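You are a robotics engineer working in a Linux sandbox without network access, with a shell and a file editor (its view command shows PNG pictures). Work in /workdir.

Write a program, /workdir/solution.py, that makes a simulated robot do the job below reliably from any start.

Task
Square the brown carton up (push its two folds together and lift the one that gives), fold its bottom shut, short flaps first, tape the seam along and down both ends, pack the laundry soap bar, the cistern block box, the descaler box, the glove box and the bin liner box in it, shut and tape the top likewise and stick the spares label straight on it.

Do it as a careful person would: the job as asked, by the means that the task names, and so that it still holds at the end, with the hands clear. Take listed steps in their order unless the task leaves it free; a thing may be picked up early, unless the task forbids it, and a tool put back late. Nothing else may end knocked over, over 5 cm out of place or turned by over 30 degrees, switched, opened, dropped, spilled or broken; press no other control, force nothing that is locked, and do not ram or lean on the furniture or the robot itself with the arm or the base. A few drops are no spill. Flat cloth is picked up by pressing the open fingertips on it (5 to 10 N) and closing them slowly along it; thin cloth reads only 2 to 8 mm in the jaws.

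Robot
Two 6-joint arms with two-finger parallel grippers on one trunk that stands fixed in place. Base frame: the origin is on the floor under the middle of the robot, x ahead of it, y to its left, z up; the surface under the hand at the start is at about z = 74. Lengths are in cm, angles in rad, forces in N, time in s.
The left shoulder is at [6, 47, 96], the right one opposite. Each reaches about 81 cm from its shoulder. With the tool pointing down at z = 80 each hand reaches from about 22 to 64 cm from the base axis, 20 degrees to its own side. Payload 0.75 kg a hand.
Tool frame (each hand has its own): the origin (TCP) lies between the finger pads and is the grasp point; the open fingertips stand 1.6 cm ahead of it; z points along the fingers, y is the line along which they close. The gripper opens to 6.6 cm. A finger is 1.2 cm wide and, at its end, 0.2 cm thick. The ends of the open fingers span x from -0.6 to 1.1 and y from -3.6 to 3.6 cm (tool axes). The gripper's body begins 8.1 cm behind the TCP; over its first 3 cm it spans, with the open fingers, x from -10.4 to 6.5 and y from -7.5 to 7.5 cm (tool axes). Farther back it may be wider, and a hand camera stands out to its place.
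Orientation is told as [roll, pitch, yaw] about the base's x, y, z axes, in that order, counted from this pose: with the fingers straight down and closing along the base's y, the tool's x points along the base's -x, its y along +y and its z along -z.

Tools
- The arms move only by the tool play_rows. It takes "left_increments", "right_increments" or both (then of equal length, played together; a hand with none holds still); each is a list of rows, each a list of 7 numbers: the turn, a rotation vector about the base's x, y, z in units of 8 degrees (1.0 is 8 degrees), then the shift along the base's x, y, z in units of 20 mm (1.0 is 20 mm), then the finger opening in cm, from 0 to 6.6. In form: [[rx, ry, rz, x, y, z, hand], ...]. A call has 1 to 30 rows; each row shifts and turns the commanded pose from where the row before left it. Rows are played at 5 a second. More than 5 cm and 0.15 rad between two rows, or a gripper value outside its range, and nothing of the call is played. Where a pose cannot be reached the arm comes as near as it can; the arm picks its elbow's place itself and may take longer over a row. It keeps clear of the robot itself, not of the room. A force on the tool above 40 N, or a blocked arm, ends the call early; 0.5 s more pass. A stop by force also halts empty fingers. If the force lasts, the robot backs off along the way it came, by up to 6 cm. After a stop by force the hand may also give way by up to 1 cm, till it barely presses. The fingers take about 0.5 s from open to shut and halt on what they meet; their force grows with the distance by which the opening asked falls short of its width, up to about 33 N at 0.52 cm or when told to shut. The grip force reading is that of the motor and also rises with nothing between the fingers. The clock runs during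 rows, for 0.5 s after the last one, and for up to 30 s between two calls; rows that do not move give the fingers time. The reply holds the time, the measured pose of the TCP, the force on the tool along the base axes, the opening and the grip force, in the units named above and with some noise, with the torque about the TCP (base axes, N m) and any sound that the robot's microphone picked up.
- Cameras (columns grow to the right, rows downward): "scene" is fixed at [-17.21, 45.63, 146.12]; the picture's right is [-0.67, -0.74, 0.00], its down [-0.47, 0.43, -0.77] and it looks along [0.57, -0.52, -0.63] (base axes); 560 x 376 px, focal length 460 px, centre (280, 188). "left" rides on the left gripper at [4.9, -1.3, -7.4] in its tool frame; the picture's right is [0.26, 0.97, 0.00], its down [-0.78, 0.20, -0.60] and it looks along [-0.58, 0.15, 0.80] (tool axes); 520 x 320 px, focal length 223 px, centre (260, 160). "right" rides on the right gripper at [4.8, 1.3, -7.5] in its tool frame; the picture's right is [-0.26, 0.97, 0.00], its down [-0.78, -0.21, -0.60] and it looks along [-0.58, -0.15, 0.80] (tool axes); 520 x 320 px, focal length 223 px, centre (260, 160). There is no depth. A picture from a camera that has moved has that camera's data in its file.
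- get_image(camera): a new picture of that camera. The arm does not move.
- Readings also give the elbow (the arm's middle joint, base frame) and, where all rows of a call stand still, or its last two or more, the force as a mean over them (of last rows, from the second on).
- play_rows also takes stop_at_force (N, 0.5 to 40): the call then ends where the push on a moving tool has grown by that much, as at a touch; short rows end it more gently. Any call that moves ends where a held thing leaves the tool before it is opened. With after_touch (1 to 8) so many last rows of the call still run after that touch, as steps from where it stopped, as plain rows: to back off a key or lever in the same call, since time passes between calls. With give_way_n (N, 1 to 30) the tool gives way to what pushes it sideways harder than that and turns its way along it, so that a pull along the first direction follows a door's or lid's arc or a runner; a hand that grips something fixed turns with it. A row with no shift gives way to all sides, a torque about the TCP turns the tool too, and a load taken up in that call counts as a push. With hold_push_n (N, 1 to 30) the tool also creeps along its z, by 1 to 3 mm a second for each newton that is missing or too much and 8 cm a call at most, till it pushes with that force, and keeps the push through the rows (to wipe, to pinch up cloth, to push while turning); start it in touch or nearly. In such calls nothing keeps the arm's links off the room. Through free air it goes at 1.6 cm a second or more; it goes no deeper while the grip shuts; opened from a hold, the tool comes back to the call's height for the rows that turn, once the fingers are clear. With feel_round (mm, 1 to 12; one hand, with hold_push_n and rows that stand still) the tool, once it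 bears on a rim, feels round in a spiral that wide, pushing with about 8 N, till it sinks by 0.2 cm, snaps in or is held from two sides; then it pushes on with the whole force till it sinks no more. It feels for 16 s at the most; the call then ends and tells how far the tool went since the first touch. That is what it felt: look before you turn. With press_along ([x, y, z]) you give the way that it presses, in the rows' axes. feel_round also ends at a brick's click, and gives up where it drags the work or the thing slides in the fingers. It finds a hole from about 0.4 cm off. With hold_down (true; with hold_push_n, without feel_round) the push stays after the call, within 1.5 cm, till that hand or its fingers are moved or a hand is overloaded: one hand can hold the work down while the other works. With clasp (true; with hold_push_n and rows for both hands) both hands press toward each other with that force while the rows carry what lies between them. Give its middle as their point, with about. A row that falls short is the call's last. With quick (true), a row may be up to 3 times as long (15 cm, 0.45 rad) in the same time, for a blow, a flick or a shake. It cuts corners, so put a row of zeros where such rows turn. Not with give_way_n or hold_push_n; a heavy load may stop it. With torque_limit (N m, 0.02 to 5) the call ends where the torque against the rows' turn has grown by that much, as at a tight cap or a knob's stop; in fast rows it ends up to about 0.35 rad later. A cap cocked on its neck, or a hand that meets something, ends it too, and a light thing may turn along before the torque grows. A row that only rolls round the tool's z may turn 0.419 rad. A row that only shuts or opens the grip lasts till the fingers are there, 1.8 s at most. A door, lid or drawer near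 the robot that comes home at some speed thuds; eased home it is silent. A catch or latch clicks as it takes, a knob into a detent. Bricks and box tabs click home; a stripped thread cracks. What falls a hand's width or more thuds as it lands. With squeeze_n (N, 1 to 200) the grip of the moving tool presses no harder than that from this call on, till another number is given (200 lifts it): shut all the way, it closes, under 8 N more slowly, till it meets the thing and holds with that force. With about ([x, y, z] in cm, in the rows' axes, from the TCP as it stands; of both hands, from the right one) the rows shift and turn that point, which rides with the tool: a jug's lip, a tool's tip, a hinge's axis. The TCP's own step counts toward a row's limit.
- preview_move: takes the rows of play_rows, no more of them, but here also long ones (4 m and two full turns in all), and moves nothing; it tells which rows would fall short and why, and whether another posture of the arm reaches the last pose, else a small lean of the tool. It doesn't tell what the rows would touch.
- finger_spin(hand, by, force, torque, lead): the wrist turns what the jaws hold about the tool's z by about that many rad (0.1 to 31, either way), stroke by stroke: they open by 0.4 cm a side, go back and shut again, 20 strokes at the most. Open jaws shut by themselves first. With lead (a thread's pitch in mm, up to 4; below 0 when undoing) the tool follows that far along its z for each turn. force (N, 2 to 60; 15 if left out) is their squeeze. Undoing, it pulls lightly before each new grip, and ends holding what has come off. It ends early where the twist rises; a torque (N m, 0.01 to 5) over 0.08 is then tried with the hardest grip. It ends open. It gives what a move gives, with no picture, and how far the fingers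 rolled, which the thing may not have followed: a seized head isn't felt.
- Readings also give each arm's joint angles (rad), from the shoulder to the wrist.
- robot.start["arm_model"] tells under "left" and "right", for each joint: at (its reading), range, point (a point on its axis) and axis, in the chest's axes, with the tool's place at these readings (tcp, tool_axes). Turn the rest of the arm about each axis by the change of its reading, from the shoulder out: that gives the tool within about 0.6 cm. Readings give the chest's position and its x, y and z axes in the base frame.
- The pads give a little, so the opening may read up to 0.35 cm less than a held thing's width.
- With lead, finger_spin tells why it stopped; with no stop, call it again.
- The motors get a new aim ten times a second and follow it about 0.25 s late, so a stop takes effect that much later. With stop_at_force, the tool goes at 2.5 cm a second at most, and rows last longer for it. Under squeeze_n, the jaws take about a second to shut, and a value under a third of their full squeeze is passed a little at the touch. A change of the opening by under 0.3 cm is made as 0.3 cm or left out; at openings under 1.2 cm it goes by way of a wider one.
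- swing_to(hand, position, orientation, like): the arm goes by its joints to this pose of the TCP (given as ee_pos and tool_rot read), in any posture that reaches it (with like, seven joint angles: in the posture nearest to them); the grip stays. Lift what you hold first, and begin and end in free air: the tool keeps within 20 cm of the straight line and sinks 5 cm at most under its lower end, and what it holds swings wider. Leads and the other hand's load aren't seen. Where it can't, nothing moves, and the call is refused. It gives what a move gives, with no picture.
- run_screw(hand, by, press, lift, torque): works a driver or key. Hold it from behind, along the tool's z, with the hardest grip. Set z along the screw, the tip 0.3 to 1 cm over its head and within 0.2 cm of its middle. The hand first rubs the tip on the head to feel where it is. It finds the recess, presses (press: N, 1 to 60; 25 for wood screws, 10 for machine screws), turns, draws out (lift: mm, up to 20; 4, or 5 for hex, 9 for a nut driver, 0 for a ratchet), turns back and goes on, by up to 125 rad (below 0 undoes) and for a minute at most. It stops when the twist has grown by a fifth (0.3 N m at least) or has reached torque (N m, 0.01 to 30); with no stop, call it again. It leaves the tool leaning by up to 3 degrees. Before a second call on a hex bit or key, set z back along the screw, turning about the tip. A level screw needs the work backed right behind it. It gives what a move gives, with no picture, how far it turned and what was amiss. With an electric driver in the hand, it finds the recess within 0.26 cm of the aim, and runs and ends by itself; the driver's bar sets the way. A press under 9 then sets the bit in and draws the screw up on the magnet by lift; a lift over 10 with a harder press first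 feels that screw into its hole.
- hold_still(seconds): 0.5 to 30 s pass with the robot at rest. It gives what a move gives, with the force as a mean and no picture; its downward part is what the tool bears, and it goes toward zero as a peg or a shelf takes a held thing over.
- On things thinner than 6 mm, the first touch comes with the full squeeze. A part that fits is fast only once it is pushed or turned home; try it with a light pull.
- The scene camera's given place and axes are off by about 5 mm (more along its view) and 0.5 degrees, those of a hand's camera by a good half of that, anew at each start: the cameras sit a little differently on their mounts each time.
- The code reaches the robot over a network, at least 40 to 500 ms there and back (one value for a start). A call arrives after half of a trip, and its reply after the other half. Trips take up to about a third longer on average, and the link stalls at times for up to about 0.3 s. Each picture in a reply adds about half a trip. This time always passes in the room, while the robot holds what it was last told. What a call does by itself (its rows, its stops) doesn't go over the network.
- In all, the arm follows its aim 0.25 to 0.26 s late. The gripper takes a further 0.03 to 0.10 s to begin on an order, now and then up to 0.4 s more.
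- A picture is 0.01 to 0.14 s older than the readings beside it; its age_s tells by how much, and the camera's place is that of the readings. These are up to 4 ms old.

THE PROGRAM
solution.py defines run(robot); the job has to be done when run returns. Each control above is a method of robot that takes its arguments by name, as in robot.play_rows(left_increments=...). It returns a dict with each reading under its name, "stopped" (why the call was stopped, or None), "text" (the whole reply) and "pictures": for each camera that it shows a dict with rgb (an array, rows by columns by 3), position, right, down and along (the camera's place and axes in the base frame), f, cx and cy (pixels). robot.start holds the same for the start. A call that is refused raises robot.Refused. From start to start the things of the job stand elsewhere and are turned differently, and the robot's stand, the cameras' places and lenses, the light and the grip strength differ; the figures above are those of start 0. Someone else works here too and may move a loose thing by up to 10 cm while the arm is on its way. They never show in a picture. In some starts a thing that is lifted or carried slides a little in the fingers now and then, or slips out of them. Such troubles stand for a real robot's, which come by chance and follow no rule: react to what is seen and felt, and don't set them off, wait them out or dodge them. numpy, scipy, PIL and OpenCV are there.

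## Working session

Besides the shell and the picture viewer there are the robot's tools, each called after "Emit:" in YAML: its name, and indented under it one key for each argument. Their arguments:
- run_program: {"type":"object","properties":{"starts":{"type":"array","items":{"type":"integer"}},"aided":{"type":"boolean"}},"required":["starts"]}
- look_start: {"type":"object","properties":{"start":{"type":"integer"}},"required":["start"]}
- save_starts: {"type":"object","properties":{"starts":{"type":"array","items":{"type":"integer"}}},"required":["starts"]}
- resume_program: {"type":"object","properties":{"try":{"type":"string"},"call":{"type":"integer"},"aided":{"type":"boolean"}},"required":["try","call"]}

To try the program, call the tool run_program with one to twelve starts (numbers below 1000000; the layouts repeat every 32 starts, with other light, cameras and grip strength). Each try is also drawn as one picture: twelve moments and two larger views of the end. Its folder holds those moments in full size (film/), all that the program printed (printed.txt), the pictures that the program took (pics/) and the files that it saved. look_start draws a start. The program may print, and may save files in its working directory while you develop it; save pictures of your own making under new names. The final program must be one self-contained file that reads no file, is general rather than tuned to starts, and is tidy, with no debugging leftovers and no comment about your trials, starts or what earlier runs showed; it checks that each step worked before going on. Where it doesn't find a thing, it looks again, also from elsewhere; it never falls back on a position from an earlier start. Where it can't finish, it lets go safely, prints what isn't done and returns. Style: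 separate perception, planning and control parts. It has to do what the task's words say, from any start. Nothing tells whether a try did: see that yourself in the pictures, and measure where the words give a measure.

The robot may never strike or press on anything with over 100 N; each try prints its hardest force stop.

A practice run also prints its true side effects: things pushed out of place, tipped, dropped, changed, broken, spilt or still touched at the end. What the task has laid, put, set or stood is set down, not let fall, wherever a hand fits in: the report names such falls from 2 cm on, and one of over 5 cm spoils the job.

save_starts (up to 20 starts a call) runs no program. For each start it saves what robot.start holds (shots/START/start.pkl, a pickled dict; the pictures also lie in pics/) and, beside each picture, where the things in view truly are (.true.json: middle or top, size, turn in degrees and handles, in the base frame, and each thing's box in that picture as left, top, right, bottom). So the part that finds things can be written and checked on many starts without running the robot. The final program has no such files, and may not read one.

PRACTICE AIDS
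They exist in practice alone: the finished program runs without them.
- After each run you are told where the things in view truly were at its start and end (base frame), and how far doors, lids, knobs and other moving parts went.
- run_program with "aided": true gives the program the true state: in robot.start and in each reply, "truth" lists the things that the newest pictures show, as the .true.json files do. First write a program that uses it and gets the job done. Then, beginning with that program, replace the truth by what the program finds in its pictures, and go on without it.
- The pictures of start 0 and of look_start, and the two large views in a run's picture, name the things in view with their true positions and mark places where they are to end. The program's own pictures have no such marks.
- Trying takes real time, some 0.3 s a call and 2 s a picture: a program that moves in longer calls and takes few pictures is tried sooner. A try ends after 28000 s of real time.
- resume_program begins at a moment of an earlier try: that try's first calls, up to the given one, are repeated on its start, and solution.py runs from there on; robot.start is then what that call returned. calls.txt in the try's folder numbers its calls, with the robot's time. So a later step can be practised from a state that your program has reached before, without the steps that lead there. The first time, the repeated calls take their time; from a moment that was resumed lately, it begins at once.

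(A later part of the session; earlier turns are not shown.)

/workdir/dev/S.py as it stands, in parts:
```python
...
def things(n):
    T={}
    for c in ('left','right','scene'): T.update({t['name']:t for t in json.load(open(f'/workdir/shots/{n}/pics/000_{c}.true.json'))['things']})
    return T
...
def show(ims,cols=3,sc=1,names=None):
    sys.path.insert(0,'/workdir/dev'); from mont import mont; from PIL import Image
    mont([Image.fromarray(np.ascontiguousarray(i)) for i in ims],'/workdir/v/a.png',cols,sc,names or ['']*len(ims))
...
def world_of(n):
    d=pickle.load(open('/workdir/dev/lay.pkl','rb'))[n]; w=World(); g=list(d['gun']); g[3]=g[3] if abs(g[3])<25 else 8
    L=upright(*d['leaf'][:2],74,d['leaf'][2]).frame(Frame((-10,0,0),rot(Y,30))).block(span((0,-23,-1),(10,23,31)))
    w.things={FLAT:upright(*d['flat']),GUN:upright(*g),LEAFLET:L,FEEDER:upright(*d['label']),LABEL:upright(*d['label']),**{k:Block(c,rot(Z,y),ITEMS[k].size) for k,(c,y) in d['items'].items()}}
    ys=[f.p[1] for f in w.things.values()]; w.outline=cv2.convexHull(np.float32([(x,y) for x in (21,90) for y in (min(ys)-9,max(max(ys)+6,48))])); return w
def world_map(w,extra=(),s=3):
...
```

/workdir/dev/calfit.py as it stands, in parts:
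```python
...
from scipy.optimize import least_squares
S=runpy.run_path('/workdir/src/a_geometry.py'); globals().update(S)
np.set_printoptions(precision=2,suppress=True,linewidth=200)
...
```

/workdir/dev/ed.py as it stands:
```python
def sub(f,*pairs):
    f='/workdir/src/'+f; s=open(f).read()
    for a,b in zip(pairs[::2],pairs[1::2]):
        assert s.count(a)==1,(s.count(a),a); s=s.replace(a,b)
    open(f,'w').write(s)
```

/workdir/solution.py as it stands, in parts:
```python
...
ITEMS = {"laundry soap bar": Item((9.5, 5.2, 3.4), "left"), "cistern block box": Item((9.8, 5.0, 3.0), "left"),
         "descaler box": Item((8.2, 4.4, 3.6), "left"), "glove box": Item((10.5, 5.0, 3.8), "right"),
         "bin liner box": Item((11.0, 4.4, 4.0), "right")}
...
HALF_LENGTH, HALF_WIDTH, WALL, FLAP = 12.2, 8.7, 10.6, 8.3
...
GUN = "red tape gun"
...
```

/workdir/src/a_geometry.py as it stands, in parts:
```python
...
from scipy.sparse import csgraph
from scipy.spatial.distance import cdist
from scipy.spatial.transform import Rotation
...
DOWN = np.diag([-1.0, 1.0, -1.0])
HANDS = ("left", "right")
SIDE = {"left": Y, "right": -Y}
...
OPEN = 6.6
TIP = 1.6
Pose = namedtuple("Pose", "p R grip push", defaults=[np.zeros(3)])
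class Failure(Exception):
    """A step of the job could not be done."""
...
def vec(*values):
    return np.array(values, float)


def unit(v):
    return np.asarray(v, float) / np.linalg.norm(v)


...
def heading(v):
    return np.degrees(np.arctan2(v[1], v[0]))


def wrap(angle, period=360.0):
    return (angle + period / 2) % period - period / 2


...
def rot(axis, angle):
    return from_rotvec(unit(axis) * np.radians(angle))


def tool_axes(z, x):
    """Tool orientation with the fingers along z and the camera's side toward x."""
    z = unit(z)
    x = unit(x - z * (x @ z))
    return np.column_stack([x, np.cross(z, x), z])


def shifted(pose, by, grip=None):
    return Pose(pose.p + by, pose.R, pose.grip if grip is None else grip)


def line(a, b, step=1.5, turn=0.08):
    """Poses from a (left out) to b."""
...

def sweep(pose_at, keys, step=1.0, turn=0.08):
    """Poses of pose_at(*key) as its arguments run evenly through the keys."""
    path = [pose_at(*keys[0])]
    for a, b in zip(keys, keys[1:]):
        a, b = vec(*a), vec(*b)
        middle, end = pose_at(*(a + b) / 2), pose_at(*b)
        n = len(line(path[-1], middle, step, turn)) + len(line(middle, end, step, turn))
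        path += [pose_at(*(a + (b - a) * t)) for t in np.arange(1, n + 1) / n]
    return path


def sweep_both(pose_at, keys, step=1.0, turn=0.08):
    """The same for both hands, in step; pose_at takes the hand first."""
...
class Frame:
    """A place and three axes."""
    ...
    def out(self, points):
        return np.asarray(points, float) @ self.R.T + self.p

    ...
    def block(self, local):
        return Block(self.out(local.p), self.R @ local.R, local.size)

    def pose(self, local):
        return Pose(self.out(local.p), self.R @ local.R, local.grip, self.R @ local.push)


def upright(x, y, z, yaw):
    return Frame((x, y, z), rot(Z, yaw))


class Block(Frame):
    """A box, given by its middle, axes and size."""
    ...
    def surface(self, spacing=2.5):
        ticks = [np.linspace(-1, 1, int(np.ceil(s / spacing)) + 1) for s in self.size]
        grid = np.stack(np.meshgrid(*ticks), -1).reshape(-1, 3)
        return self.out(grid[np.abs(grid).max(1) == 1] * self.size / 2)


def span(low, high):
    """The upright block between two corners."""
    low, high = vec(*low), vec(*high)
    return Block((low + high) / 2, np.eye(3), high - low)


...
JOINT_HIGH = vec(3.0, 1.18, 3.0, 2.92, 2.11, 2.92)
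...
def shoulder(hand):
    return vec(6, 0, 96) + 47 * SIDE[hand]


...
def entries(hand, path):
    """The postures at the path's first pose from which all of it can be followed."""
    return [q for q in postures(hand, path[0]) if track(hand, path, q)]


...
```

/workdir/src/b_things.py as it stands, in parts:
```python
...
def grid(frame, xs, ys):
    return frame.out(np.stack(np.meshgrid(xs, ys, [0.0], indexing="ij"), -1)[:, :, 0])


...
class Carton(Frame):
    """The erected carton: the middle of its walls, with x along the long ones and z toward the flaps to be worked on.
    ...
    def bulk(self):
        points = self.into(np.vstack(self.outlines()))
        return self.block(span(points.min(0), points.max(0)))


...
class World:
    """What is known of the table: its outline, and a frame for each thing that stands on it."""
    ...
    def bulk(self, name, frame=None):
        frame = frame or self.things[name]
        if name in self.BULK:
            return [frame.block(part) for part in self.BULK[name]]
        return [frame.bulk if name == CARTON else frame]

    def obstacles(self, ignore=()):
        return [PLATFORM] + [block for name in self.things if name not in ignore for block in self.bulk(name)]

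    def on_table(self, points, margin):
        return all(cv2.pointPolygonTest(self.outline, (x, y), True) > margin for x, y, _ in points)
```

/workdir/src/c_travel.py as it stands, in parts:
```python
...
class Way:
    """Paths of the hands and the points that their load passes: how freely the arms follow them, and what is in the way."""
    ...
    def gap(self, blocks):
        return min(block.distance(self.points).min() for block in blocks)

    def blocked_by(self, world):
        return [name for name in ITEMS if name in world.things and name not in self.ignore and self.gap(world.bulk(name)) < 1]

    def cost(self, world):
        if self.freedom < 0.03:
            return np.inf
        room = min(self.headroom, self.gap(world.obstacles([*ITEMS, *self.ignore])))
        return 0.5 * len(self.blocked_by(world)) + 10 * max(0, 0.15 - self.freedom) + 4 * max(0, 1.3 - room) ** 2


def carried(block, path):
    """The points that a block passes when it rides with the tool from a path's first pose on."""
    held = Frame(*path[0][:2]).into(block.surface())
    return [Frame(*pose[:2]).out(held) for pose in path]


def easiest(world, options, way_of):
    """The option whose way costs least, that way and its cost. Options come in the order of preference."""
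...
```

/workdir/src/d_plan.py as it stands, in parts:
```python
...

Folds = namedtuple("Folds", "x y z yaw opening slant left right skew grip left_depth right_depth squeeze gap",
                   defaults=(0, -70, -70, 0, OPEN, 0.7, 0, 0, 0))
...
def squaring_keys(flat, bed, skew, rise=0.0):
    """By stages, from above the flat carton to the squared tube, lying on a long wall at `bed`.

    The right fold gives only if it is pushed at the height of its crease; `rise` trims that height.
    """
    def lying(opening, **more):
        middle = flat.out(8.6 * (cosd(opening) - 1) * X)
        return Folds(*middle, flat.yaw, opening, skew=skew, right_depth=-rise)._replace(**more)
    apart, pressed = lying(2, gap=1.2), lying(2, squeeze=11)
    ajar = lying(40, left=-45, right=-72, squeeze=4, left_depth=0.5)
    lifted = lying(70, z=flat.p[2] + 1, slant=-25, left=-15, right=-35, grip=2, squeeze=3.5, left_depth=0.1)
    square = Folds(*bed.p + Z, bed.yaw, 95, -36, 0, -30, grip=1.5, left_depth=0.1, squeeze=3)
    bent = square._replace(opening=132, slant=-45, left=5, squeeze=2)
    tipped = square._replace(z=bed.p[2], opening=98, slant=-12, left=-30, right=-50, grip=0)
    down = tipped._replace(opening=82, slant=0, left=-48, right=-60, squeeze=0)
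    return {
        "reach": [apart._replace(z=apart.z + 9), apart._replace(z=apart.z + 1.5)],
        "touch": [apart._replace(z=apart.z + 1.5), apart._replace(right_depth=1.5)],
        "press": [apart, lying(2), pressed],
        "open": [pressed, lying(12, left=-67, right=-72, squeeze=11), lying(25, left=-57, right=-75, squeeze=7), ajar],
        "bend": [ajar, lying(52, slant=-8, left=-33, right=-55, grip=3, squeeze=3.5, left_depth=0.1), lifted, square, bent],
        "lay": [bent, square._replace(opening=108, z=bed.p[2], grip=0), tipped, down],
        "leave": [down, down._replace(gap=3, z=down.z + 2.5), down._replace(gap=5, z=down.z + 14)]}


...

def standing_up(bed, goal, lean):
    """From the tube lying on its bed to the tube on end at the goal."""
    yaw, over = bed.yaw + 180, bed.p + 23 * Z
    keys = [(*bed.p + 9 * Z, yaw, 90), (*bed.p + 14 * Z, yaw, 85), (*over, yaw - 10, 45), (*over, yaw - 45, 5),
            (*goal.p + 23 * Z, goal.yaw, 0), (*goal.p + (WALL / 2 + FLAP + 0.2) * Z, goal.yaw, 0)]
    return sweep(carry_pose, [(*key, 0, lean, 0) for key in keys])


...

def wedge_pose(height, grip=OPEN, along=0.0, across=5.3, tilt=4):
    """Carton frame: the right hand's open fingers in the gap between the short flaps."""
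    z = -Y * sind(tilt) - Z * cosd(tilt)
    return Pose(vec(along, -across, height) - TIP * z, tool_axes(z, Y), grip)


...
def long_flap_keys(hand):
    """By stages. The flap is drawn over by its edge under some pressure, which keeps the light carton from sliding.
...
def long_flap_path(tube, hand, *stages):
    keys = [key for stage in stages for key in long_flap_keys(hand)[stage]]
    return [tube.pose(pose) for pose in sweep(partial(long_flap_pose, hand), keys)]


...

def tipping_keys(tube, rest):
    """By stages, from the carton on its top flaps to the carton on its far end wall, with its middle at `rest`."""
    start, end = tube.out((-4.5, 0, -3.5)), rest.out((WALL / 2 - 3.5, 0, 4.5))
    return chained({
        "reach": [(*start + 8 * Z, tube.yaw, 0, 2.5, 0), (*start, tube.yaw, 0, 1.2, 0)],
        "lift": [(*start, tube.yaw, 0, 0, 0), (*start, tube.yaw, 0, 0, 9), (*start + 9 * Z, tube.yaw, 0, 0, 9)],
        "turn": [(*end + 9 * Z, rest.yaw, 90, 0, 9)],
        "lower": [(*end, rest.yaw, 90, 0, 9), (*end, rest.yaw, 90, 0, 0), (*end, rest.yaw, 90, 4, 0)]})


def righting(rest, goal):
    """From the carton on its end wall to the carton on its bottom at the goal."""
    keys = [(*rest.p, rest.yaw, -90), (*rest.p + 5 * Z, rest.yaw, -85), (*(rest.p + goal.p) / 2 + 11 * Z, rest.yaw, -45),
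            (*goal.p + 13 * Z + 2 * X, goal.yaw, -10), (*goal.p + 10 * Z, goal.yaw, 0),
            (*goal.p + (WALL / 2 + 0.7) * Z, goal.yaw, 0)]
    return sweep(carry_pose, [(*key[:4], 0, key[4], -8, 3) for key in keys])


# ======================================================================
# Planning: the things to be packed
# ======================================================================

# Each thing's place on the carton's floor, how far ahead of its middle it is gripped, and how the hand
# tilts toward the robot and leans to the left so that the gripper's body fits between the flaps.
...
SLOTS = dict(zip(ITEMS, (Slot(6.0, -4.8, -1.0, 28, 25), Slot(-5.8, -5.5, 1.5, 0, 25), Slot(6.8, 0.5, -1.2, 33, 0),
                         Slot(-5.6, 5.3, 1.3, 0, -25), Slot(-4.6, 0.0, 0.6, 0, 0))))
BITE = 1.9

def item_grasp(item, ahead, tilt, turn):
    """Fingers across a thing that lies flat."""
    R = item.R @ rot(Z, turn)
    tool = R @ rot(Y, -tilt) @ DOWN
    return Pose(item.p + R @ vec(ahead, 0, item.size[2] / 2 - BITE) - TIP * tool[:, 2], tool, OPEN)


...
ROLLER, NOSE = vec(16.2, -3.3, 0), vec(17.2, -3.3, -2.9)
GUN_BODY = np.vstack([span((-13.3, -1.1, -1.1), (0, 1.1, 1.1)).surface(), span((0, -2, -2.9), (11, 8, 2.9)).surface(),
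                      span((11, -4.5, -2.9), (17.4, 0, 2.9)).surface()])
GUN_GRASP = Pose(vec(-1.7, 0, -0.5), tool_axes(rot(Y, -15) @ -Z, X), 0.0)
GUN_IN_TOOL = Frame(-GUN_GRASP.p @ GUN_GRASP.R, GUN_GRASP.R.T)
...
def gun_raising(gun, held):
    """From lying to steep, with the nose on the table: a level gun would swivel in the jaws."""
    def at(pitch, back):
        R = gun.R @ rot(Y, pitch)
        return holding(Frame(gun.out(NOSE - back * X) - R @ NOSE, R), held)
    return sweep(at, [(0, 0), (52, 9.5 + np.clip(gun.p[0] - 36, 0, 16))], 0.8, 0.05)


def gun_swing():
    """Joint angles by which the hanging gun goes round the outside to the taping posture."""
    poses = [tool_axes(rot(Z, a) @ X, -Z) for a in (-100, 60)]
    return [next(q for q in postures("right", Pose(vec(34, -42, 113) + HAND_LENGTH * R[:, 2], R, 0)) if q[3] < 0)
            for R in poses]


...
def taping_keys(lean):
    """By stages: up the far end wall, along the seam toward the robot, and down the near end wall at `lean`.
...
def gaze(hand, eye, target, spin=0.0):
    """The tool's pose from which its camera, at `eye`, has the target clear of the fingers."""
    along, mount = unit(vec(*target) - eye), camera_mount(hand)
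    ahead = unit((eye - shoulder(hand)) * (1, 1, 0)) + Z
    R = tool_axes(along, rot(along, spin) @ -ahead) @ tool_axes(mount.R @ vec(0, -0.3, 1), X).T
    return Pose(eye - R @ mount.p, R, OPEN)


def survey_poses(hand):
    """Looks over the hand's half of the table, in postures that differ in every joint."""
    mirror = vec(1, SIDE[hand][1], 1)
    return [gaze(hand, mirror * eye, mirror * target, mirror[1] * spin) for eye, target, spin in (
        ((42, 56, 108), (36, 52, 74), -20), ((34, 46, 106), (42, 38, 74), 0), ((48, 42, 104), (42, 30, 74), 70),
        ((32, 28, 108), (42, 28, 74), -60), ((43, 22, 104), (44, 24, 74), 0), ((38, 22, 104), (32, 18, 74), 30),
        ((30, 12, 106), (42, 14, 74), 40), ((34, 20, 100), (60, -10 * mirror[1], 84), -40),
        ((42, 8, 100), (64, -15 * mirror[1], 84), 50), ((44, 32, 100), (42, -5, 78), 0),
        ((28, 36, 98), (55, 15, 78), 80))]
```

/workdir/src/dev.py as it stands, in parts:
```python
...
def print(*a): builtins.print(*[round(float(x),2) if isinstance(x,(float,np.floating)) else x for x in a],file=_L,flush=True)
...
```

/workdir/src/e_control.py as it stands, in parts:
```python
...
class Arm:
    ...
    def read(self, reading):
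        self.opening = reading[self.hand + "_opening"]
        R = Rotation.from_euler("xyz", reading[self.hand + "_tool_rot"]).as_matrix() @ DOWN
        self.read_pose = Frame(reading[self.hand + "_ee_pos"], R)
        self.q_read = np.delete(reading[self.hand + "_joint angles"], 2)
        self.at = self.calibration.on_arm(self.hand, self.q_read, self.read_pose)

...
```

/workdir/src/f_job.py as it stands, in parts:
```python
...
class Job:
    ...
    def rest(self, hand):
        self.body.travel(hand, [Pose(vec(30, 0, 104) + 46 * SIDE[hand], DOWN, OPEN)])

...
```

```bash
cd /workdir && PYTHONPATH=dev python3 - <<'E'
from ed import sub
sub('d_plan.py','opening=132, slant=-45','opening=138, slant=-46',
'''Folds = namedtuple("Folds"''','''def sliding_paths(flat, goal):
    """By hand: fingertips that press on the flat carton take it to the goal; one hand shifts it, two turn it."""
    turn = wrap(goal.yaw - flat.yaw)
    hands, apart = (HANDS, 11.5) if abs(turn) > 1 else (("right",), 0)

    def pose_at(hand, part, height, down):
        tips = upright(*flat.p + part * (goal.p - flat.p), (part - 0.5) * turn).out(apart * SIDE[hand] + height * Z)
        outward = unit((tips - shoulder(hand)) * (1, 1, 0))
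        R = tool_axes(0.15 * outward - Z, -outward)
        return Pose(tips - TIP * R[:, 2], R, OPEN, -down * Z)
    paths = sweep_both(pose_at, [(0, 8, 0), (0, 1, 0), (0, 0.8, 8), (1, 0.8, 8), (1, 1, 0), (1, 8, 0)], 0.8, 0.05)
    return {hand: paths[hand] for hand in hands}


Folds = namedtuple("Folds"''',
'''def standing_up(bed, goal, lean):''','''def lying_tube(bed):
    return Carton(bed.p + (HALF_WIDTH + 0.2) * Z, rot(Z, bed.yaw + 180) @ rot(X, -90), FLAP + 0.2)


def upturned(place):
    return Carton(place.p + (WALL / 2 + FLAP + 0.1) * Z, place.R, FLAP + 0.1)


def on_end(place):
    return Carton(place.p + (HALF_LENGTH + 0.2) * Z, place.R @ rot(Y, -90), 0.3)


def on_bottom(place):
    return Carton(place.p + (WALL / 2 + 0.15) * Z, place.R, 0.15)


def footing(carton, point=(0, 0, 0)):
    """The place on the table under a point of the carton, turned as its long walls are."""
    along = carton.R[:, 0] - carton.R[2, 0] * carton.R[:, 2]
    return upright(*carton.out(point)[:2], TABLE, heading(along))


def standing_up(bed, goal, lean):''',
'''    yaw, over = bed.yaw + 180, bed.p + 23 * Z''','''    yaw, over = bed.yaw % 180, bed.p + 23 * Z''',
'''def wedge_pose(''','''def short_flap_paths(carton, end, most):
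    """By stages: pinch the near (-1) or far (1) flap, bend it in by `most`, and let it spring back."""
    lean, outward = 25 * (end > 0), end * carton.R @ np.cross(carton.across, Z)
    pose_at = partial(short_flap_pose, carton.rim.out(end * HALF_LENGTH * X), outward, -carton.R @ carton.across)
    over = sweep(pose_at, [(5.5, 0, lean, 0), (5.5, lean, lean, 0), (5.5, 62, 55, 0), (5.5, 68, 42, OPEN),
                           (5.5, 80, 15, OPEN), (5.5, 95, 0, OPEN), (5.5, 115, 0, OPEN), (5.5, most, 0, OPEN)])
    back = sweep(pose_at, [(5.5, angle, 0, OPEN) for angle in (most, 90, 55)])
    return {"reach": descent(over[0]._replace(grip=4 + lean / 10), 7), "over": over, "back": back + descent(back[-1], 8)[::-1]}


def wedge_pose(''',
'''def tipping_keys(tube, rest):
    """By stages, from the carton on its top flaps to the carton on its far end wall, with its middle at `rest`."""
    start, end = tube.out((-4.5, 0, -3.5)), rest.out((WALL / 2 - 3.5, 0, 4.5))''','''def tipping_keys(tube, rest):
    """By stages, from the carton on its top flaps to the carton on its far end wall at `rest`."""
    start, end = tube.out((-4.5, 0, -3.5)), rest.out((WALL / 2 - 3.5, 0, HALF_LENGTH + 4.7))''',
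'''    keys = [(*rest.p, rest.yaw, -90), (*rest.p + 5 * Z, rest.yaw, -85), (*(rest.p + goal.p) / 2 + 11 * Z, rest.yaw, -45),''','''    middle = on_end(rest).p
    keys = [(*middle, rest.yaw, -90), (*middle + 5 * Z, rest.yaw, -85), (*(middle + goal.p) / 2 + 11 * Z, rest.yaw, -45),''',
'''    return sweep(carry_pose, [(*key[:4], 0, key[4], -8, 3) for key in keys])
''','''    return sweep(carry_pose, [(*key[:4], 0, key[4], -8, 3) for key in keys])


def dragging(carton, goal):
    """The standing carton slid along the table to the goal."""
    ends = [(*place.p[:2], carton.p[2] + rise, place.yaw) for place, rise in ((carton, 0.35), (goal, 0.45))]
    return sweep(carry_pose, [(*end, 0, 0, 0, 4) for end in ends], 0.5)
''',
'''def item_grasp(item, ahead, tilt, turn):
    """Fingers across a thing that lies flat."""
    R = item.R @ rot(Z, turn)
    tool = R @ rot(Y, -tilt) @ DOWN
    return Pose(item.p + R @ vec(ahead, 0, item.size[2] / 2 - BITE) - TIP * tool[:, 2], tool, OPEN)
''','''def item_reach(item, ahead, tilt, turn):
    """Down to where the fingers stand on either side of a thing that lies flat."""
    R = item.R @ rot(Z, turn)
    tool = R @ rot(Y, -tilt) @ DOWN
    return descent(Pose(item.p + R @ vec(ahead, 0, item.size[2] / 2 - BITE) - TIP * tool[:, 2], tool, OPEN), 7)
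''',
'''GUN_BODY = np.vstack([span((-13.3, -1.1, -1.1), (0, 1.1, 1.1)).surface(), span((0, -2, -2.9), (11, 8, 2.9)).surface(),
                      span((11, -4.5, -2.9), (17.4, 0, 2.9)).surface()])''','GUN_BODY = np.vstack([block.surface() for block in World.BULK[GUN]])',
'''def gun_swing():''','''def gun_turned(gun, angle):
    R = rot(Z, angle) @ gun.R
    return Frame(gun.out(HUB) - R @ HUB, R)


def gun_turn(gun):
    """By how much the lying gun has to be turned about its roll for the wrist to take it in the right posture."""
    def fits(angle):
        return any(0 < q[5] < JOINT_HIGH[5] - 0.03
                   for q in entries("right", gun_raising(gun_turned(gun, angle), GUN_IN_TOOL)))
    return next(filter(fits, sorted(range(-180, 180, 2), key=abs)), 0)


def gun_turning(gun, angle):
    grasp = Pose(vec(-3, 0, 0.5), DOWN, 0.0)
    return sweep(lambda a: gun_turned(gun, a).pose(grasp), [(0,), (angle,)], 0.5, 0.05)


def gun_swing():''',
'''def survey_poses(hand):''','''def overhead_poses(hand, target):
    """Poses that look down on a place, the steepest first."""
    inward = unit((shoulder(hand) - target) * (1, 1, 0))
    return [gaze(hand, target + height * Z + back * inward, target) for back in (1, 7, 13, 20) for height in (22, 28)]


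def watch_poses(hand, target):
    """Two poses that see the whole carton from the hand's side and are out of the other hand's way."""
    return [gaze(hand, vec(x, target[1], 110) + 32 * SIDE[hand], target) for x in (46, 26)]


def survey_poses(hand):''')
sub('a_geometry.py','''def sweep(pose_at''','''def descent(pose, height):
    return [shifted(pose, height * Z)] + line(shifted(pose, height * Z), pose)


def sweep(pose_at''')
E
cat > src/d_site.py <<'E'


# ======================================================================
# Planning: what goes where on the table
# ======================================================================

FEASIBLE = 4.0


def prints(world, name, start, goal):
    """The points that a thing passes as it slides from one place to another."""
    ends = [(*start.p, start.yaw), (*goal.p, start.yaw + wrap(goal.yaw - start.yaw))]
    return [block.surface() for key in np.linspace(*ends, 12) for block in world.bulk(name, upright(*key))]


def squaring_paths(flat, bed, skew, *stages):
    keys = [key for stage in stages for key in squaring_keys(flat, bed, skew)[stage]]
    return [(hand, sweep(partial(fold_pose, hand), keys, 2, 0.15)) for hand in HANDS]


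def plan_opening(world, flat):
    """How the left hand is skewed to open the flat carton where it lies."""
    return easiest(world, (0, -12, 12), lambda skew: Way(
        squaring_paths(flat, flat, skew, "reach", "touch", "press", "open"), ignore=[FLAT]))


def plan_sliding(world):
    """A place near the flat carton, square to the robot, where it can be opened."""
    flat = world.things[FLAT]

    def way(goal):
        shifted_only = Frame(goal.p, flat.R)
        return Way(squaring_paths(goal, goal, 0, "reach", "touch", "press", "open"),
                   prints(world, FLAT, flat, shifted_only) + prints(world, FLAT, shifted_only, goal), [FLAT])
    goals = [upright(x, y, TABLE, -90) for x in (35, 38, 41) for y in range(-22, -7, 2)]
    return easiest(world, sorted(goals, key=lambda goal: np.linalg.norm(goal.p - flat.p)), way)


def plan_bed(world, skew, goal):
    """Where the opened carton is laid, so that it can be stood up from there."""
    flat = world.things[FLAT]

    def way(bed):
        up = max((standing_up(bed, goal, lean)[::2] for lean in (0, 10, 20, 30)), key=partial(ease, "right"))
        return Way(squaring_paths(flat, bed, skew, "bend", "lay", "leave") + [("right", up)],
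                   carried(lying_tube(bed).bulk, up), [FLAT])
    return easiest(world, [upright(x, flat.p[1] + aside, TABLE, yaw) for x, yaw in ((41, -90), (41, -80), (38, -90))
                           for aside in (-2, -5, 1, -8)], way)


def carton_place(world, x, yaw):
    """A place for the carton in the reach of both hands, to the right of the label feeder."""
    points = np.vstack([block.surface() for name in (FEEDER, LABEL) for block in world.bulk(name)])
    return upright(x, points[points[:, 0] < x + 14, 1].min(initial=5.0) - 11.5, TABLE, yaw)


def gun_way(gun):
    turned = gun_turned(gun, gun_turn(gun))
    up = gun_raising(turned, GUN_IN_TOOL)[::3]
    return Way([("right", up)], [turned.out(GUN_BODY)] + [Frame(*pose[:2]).out(GUN_IN_TOOL.out(GUN_BODY)) for pose in up], [GUN])


def plan_grip(world, name, item, grips):
    return easiest(world, grips, lambda grip: Way([(ITEMS[name].hand, item_reach(item, *grip))], ignore=[name, FLAT]))


def packing_grips(name):
    return [(SLOTS[name].ahead, SLOTS[name].tilt, turn) for turn in (0, 180)]


ANY_GRIP = [(ahead, tilt, turn) for tilt in (0, 15, -15, 30) for ahead in (0, 2, -2) for turn in (0, 180)]


def plan_parking(world, name, grip, reserved):
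    """The nearest free spot where a small box is off the reserved ways and can be gripped for packing."""
    item, hand = world.things[name], ITEMS[name].hand
    taken = np.vstack([way.points for way in reserved] + [block.surface(1) for block in world.obstacles([name])])
    taken = KDTree(taken[taken[:, 2] < TABLE + 6, :2])
    places = grid(upright(0, 0, item.p[2], 0), np.arange(24, 62, 2), np.arange(4, 76, 2) * SIDE[hand][1]).reshape(-1, 3)
    places = places[np.argsort(np.linalg.norm(places - item.p, axis=1))]
    for room in (3.5, 1.5):
        for place, turn in product(places[taken.query(places[:, :2])[0] > room + 2], (0, 30, -30, 60, -60, 90)):
            spot = Block(place, rot(Z, heading(place - shoulder(hand)) + turn - grip[2]), item.size)
            if (taken.query(spot.surface()[:, :2])[0].min() > room and world.on_table(spot.surface(20), 0.5)
                    and plan_grip(world, name, spot, [grip])[2] < 0.05
                    and plan_grip(world, name, spot, packing_grips(name))[2] < 0.05):
                return spot
    raise Failure(f"there is no room for the {name}")
E
sed -i 's/^from scipy.spatial.distance import cdist/from scipy.spatial import KDTree\n&/' src/a_geometry.py
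cat > dev/plantest.py <<'E'
exec(open('/workdir/dev/S.py').read())
ims=[];nm=[]
for n in (list(map(int,sys.argv[1:])) or range(32)):
    w=world_of(n); t0=time.time(); o=[]; im0=world_map(w); R=[]
    def park(name,depth=0):
        grip,way,c=plan_grip(w,name,w.things[name],ANY_GRIP)
        for b in way.blocked_by(w):
            if depth<2: park(b,depth+1)
        try: s=plan_parking(w,name,grip,R+[]); o.append(f'{name[:3]}{grip[:2] if any(grip[:2]) else ""}{f"!{c:.1f}" if c>.05 else ""}>{np.linalg.norm(s.p-w.things[name].p):.0f}'); w.things[name]=s
        except Failure as e: o.append('FAIL '+name)
    def clear(*ways):
        R.extend(ways)
        for way in ways:
            for b in way.blocked_by(w): park(b)
    R.append(gun_way(w.things[GUN]))
    skew,way,c=plan_opening(w,w.things[FLAT])
    if c>FEASIBLE:
        g,sw,c2=plan_sliding(w); o.append(f'slide({c:.1f}) {g.p[:2]} {c2:.1f}'); clear(sw); w.things[FLAT]=g; skew,way,c=plan_opening(w,g); R.pop()
    P1=carton_place(w,35,1); bed,bw,cb=plan_bed(w,skew,P1)
    o.append(f'sk{skew} {c-.5*len(way.blocked_by(w)):.1f} bed({bed.p[0]:.0f},{bed.p[1]:.0f},{bed.yaw:.0f}) {cb-.5*len(bw.blocked_by(w)):.1f} y{P1.p[1]:.0f}')
    clear(way,bw,R[0]); im=world_map(w,[(r.points,(255,200,120)) for r in R])
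    del w.things[FLAT]; K=tipping_keys(upturned(P1).rim,upright(41,P1.p[1],74,1)); tw=Way([(h,sweep(partial(clasp_pose,h),sum(K.values(),[]))) for h in HANDS])
    P3=carton_place(w,39.5,-3); st=[on_bottom(P3).rim.pose(p) for p in sweep(partial(roller_pose,GUN_IN_TOOL),sum(taping_keys(64).values(),[]))]
    tp=Way([('right',st),('left',long_flap_path(on_bottom(P3).rim,'left',*long_flap_keys('left'))),('right',long_flap_path(on_bottom(P3).rim,'right','draw','crease','hold'))],[Frame(*p[:2]).out(GUN_IN_TOOL.out(GUN_BODY)) for p in st])
    for tag,x in (('gun',R[0]),('tip',tw),('top',tp)):
        if x.cost(w)>.05: o.append(f'{tag}:{x.cost(w):.1f}'+','.join(f'{k[:7]}{x.gap(w.bulk(k)):.1f}' for k in w.things if k not in x.ignore and x.gap(w.bulk(k))<1.3 and (tag!='top' or k not in ITEMS)))
    w.things[CARTON]=on_bottom(carton_place(w,33.3,-3)); R[1:]=[]; o.append('|')
    for name in ITEMS:
        if plan_grip(w,name,w.things[name],packing_grips(name))[2]>.4: park(name)
        del w.things[name]
    print(n,f't{time.time()-t0:.0f}',*o); ims+=[im0,im]; nm+=[str(n)]*2
if len(ims)<=24: show(ims,4,1,nm)
E
export OMP_NUM_THREADS=1 OPENBLAS_NUM_THREADS=1; python3 dev/plantest.py $(seq 0 15) > /tmp/a 2>&1 & python3 dev/plantest.py $(seq 16 31) >/tmp/b 2>&1; wait; cat /tmp/a /tmp/b
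```

```text
0 t1 sk0 0.0 bed(41,-15,-90) 0.0 y-6 glo>14 gun:inf top:7.0 | bin(0, 15)>5
1 t1 sk12 0.0 bed(41,-21,-90) 0.0 y-6 lau>28 bin>7 top:7.0 |
2 t1 sk12 0.0 bed(41,-13,-90) 0.0 y-6 lau(-2, 30)>16 gun:inf top:7.0 |
3 t1 sk-12 0.0 bed(41,-14,-90) 31.6 y-6 lau>11 gun:inf top:7.0 | cis>2
4 t2 slide(47.9) [ 38. -18.] 1.0 glo>10 bin>30 sk0 0.0 bed(41,-20,-90) 10.7 y-6 gun:0.3 top:7.0 | lau>0
5 t1 sk0 0.0 bed(41,-2,-90) 0.0 y-6 lau>8 gun:inf top:7.0 |
6 t1 sk12 0.0 bed(41,-13,-90) 0.0 y-6 lau>7 gun:inf top:7.0 | bin(2, -15)!2.9>3
7 t1 sk12 0.9 bed(41,-15,-90) 6.7 y-6 glo>11 gun:0.3 top:7.0 | des>1
8 t1 sk0 0.0 bed(41,-19,-90) 0.0 y-6 lau>22 glo>11 bin>11 gun:0.4 top:7.0 |
9 t1 sk-12 0.0 bed(41,-21,-90) 0.0 y-6 glo>12 gun:inf top:7.0 | des(-2, 0)>1
10 t1 sk0 0.1 bed(41,-23,-80) 1.9 y-6 bin(-2, 15)!4.9>18 cis>24 gun:0.3 top:7.0 | des>1
11 t2 slide(5.6) [ 35. -14.] 1.2 glo>29 bin>24 sk0 0.2 bed(41,-16,-90) 7.6 y-6 cis>3 gun:inf top:7.0 |
12 t2 slide(4.1) [ 35. -16.] 1.0 lau>19 glo>8 sk0 0.0 bed(38,-21,-90) 0.0 y-6 cis>11 top:7.0leaflet1.2 |
13 t1 sk0 0.0 bed(41,-11,-90) 0.0 y-6 lau>17 glo>12 gun:inf top:7.0 | des>1
14 t1 sk12 0.0 bed(41,-15,-90) 0.0 y-6 lau>10 glo>7 gun:inf top:7.0 |
15 t1 sk-12 0.0 bed(41,-19,-90) 0.0 y-6 des>9 bin>9 top:7.0 |
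16 t2 slide(inf) [ 41. -22.] 1.5 lau>19 glo>10 bin(-2, 30)!0.1>38 sk0 0.0 bed(41,-24,-80) 0.0 y-6 des>7 top:7.0 |
17 t2 slide(22.8) [ 35. -18.] 1.0 glo>31 bin>17 sk0 0.0 bed(41,-20,-90) 0.1 y-6 lau>24 gun:inf top:7.0 | des>0
18 t2 sk0 0.0 bed(41,-10,-90) 0.0 y-6 lau>17 glo>6 bin(-2, 30)!0.2>26 gun:inf top:7.0 |
19 t1 sk12 0.0 bed(41,-20,-90) 0.0 y-6 lau>18 bin(-2, 15)!2.2>4 gun:0.4 top:7.0 |
20 t1 sk-12 0.0 bed(41,-11,-90) 6.0 y-6 glo>5 gun:inf top:7.0 |
21 t1 sk0 0.0 bed(41,-14,-90) 0.0 y-6 glo>7 gun:inf top:7.0 | des>1
22 t1 sk0 0.0 bed(41,-5,-90) 0.0 y-6 lau>19 glo>8 gun:inf top:7.0 |
23 t2 slide(18.2) [ 38. -14.] 0.5 lau>9 sk0 0.0 bed(41,-22,-90) 0.0 y-6 des>7 top:7.0 |
24 t1 sk12 0.0 bed(41,-16,-90) 0.0 y-6 bin>7 gun:0.9 top:7.0 | des(-2, 15)!0.1>2
25 t2 slide(inf) [ 35. -16.] 1.5 lau(2, 0)>22 glo>24 bin>17 sk0 0.0 bed(41,-18,-80) 0.0 y-6 cis>2 gun:inf top:7.0 |
26 t1 sk0 0.0 bed(41,-22,-80) 0.0 y-6 lau>27 glo>4 top:7.0 | cis(-2, 15)!5.3>3
27 t1 sk12 0.0 bed(41,-10,-90) 6.0 y-6 cis>16 glo>11 gun:inf top:7.0 | des>1 bin(-2, 0)>2
28 t1 sk12 0.0 bed(41,-23,-80) 0.0 y-6 bin>7 lau>6 top:7.0 | cis(-2, 0)>1
29 t1 sk0 0.0 bed(41,-18,-90) 0.0 y-6 lau>17 bin>23 top:7.0 |
30 t1 sk12 0.0 bed(41,-25,-80) 6.7 y-6 lau>23 bin(-2, 15)!3.3>17 gun:0.4 top:7.0 |
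31 t2 slide(11.3) [ 41. -22.] 5.0 glo>11 sk12 0.0 bed(38,-24,-90) 0.0 y-8 top:7.0 | lau(-2, 30)!45.6>25 des>1
```

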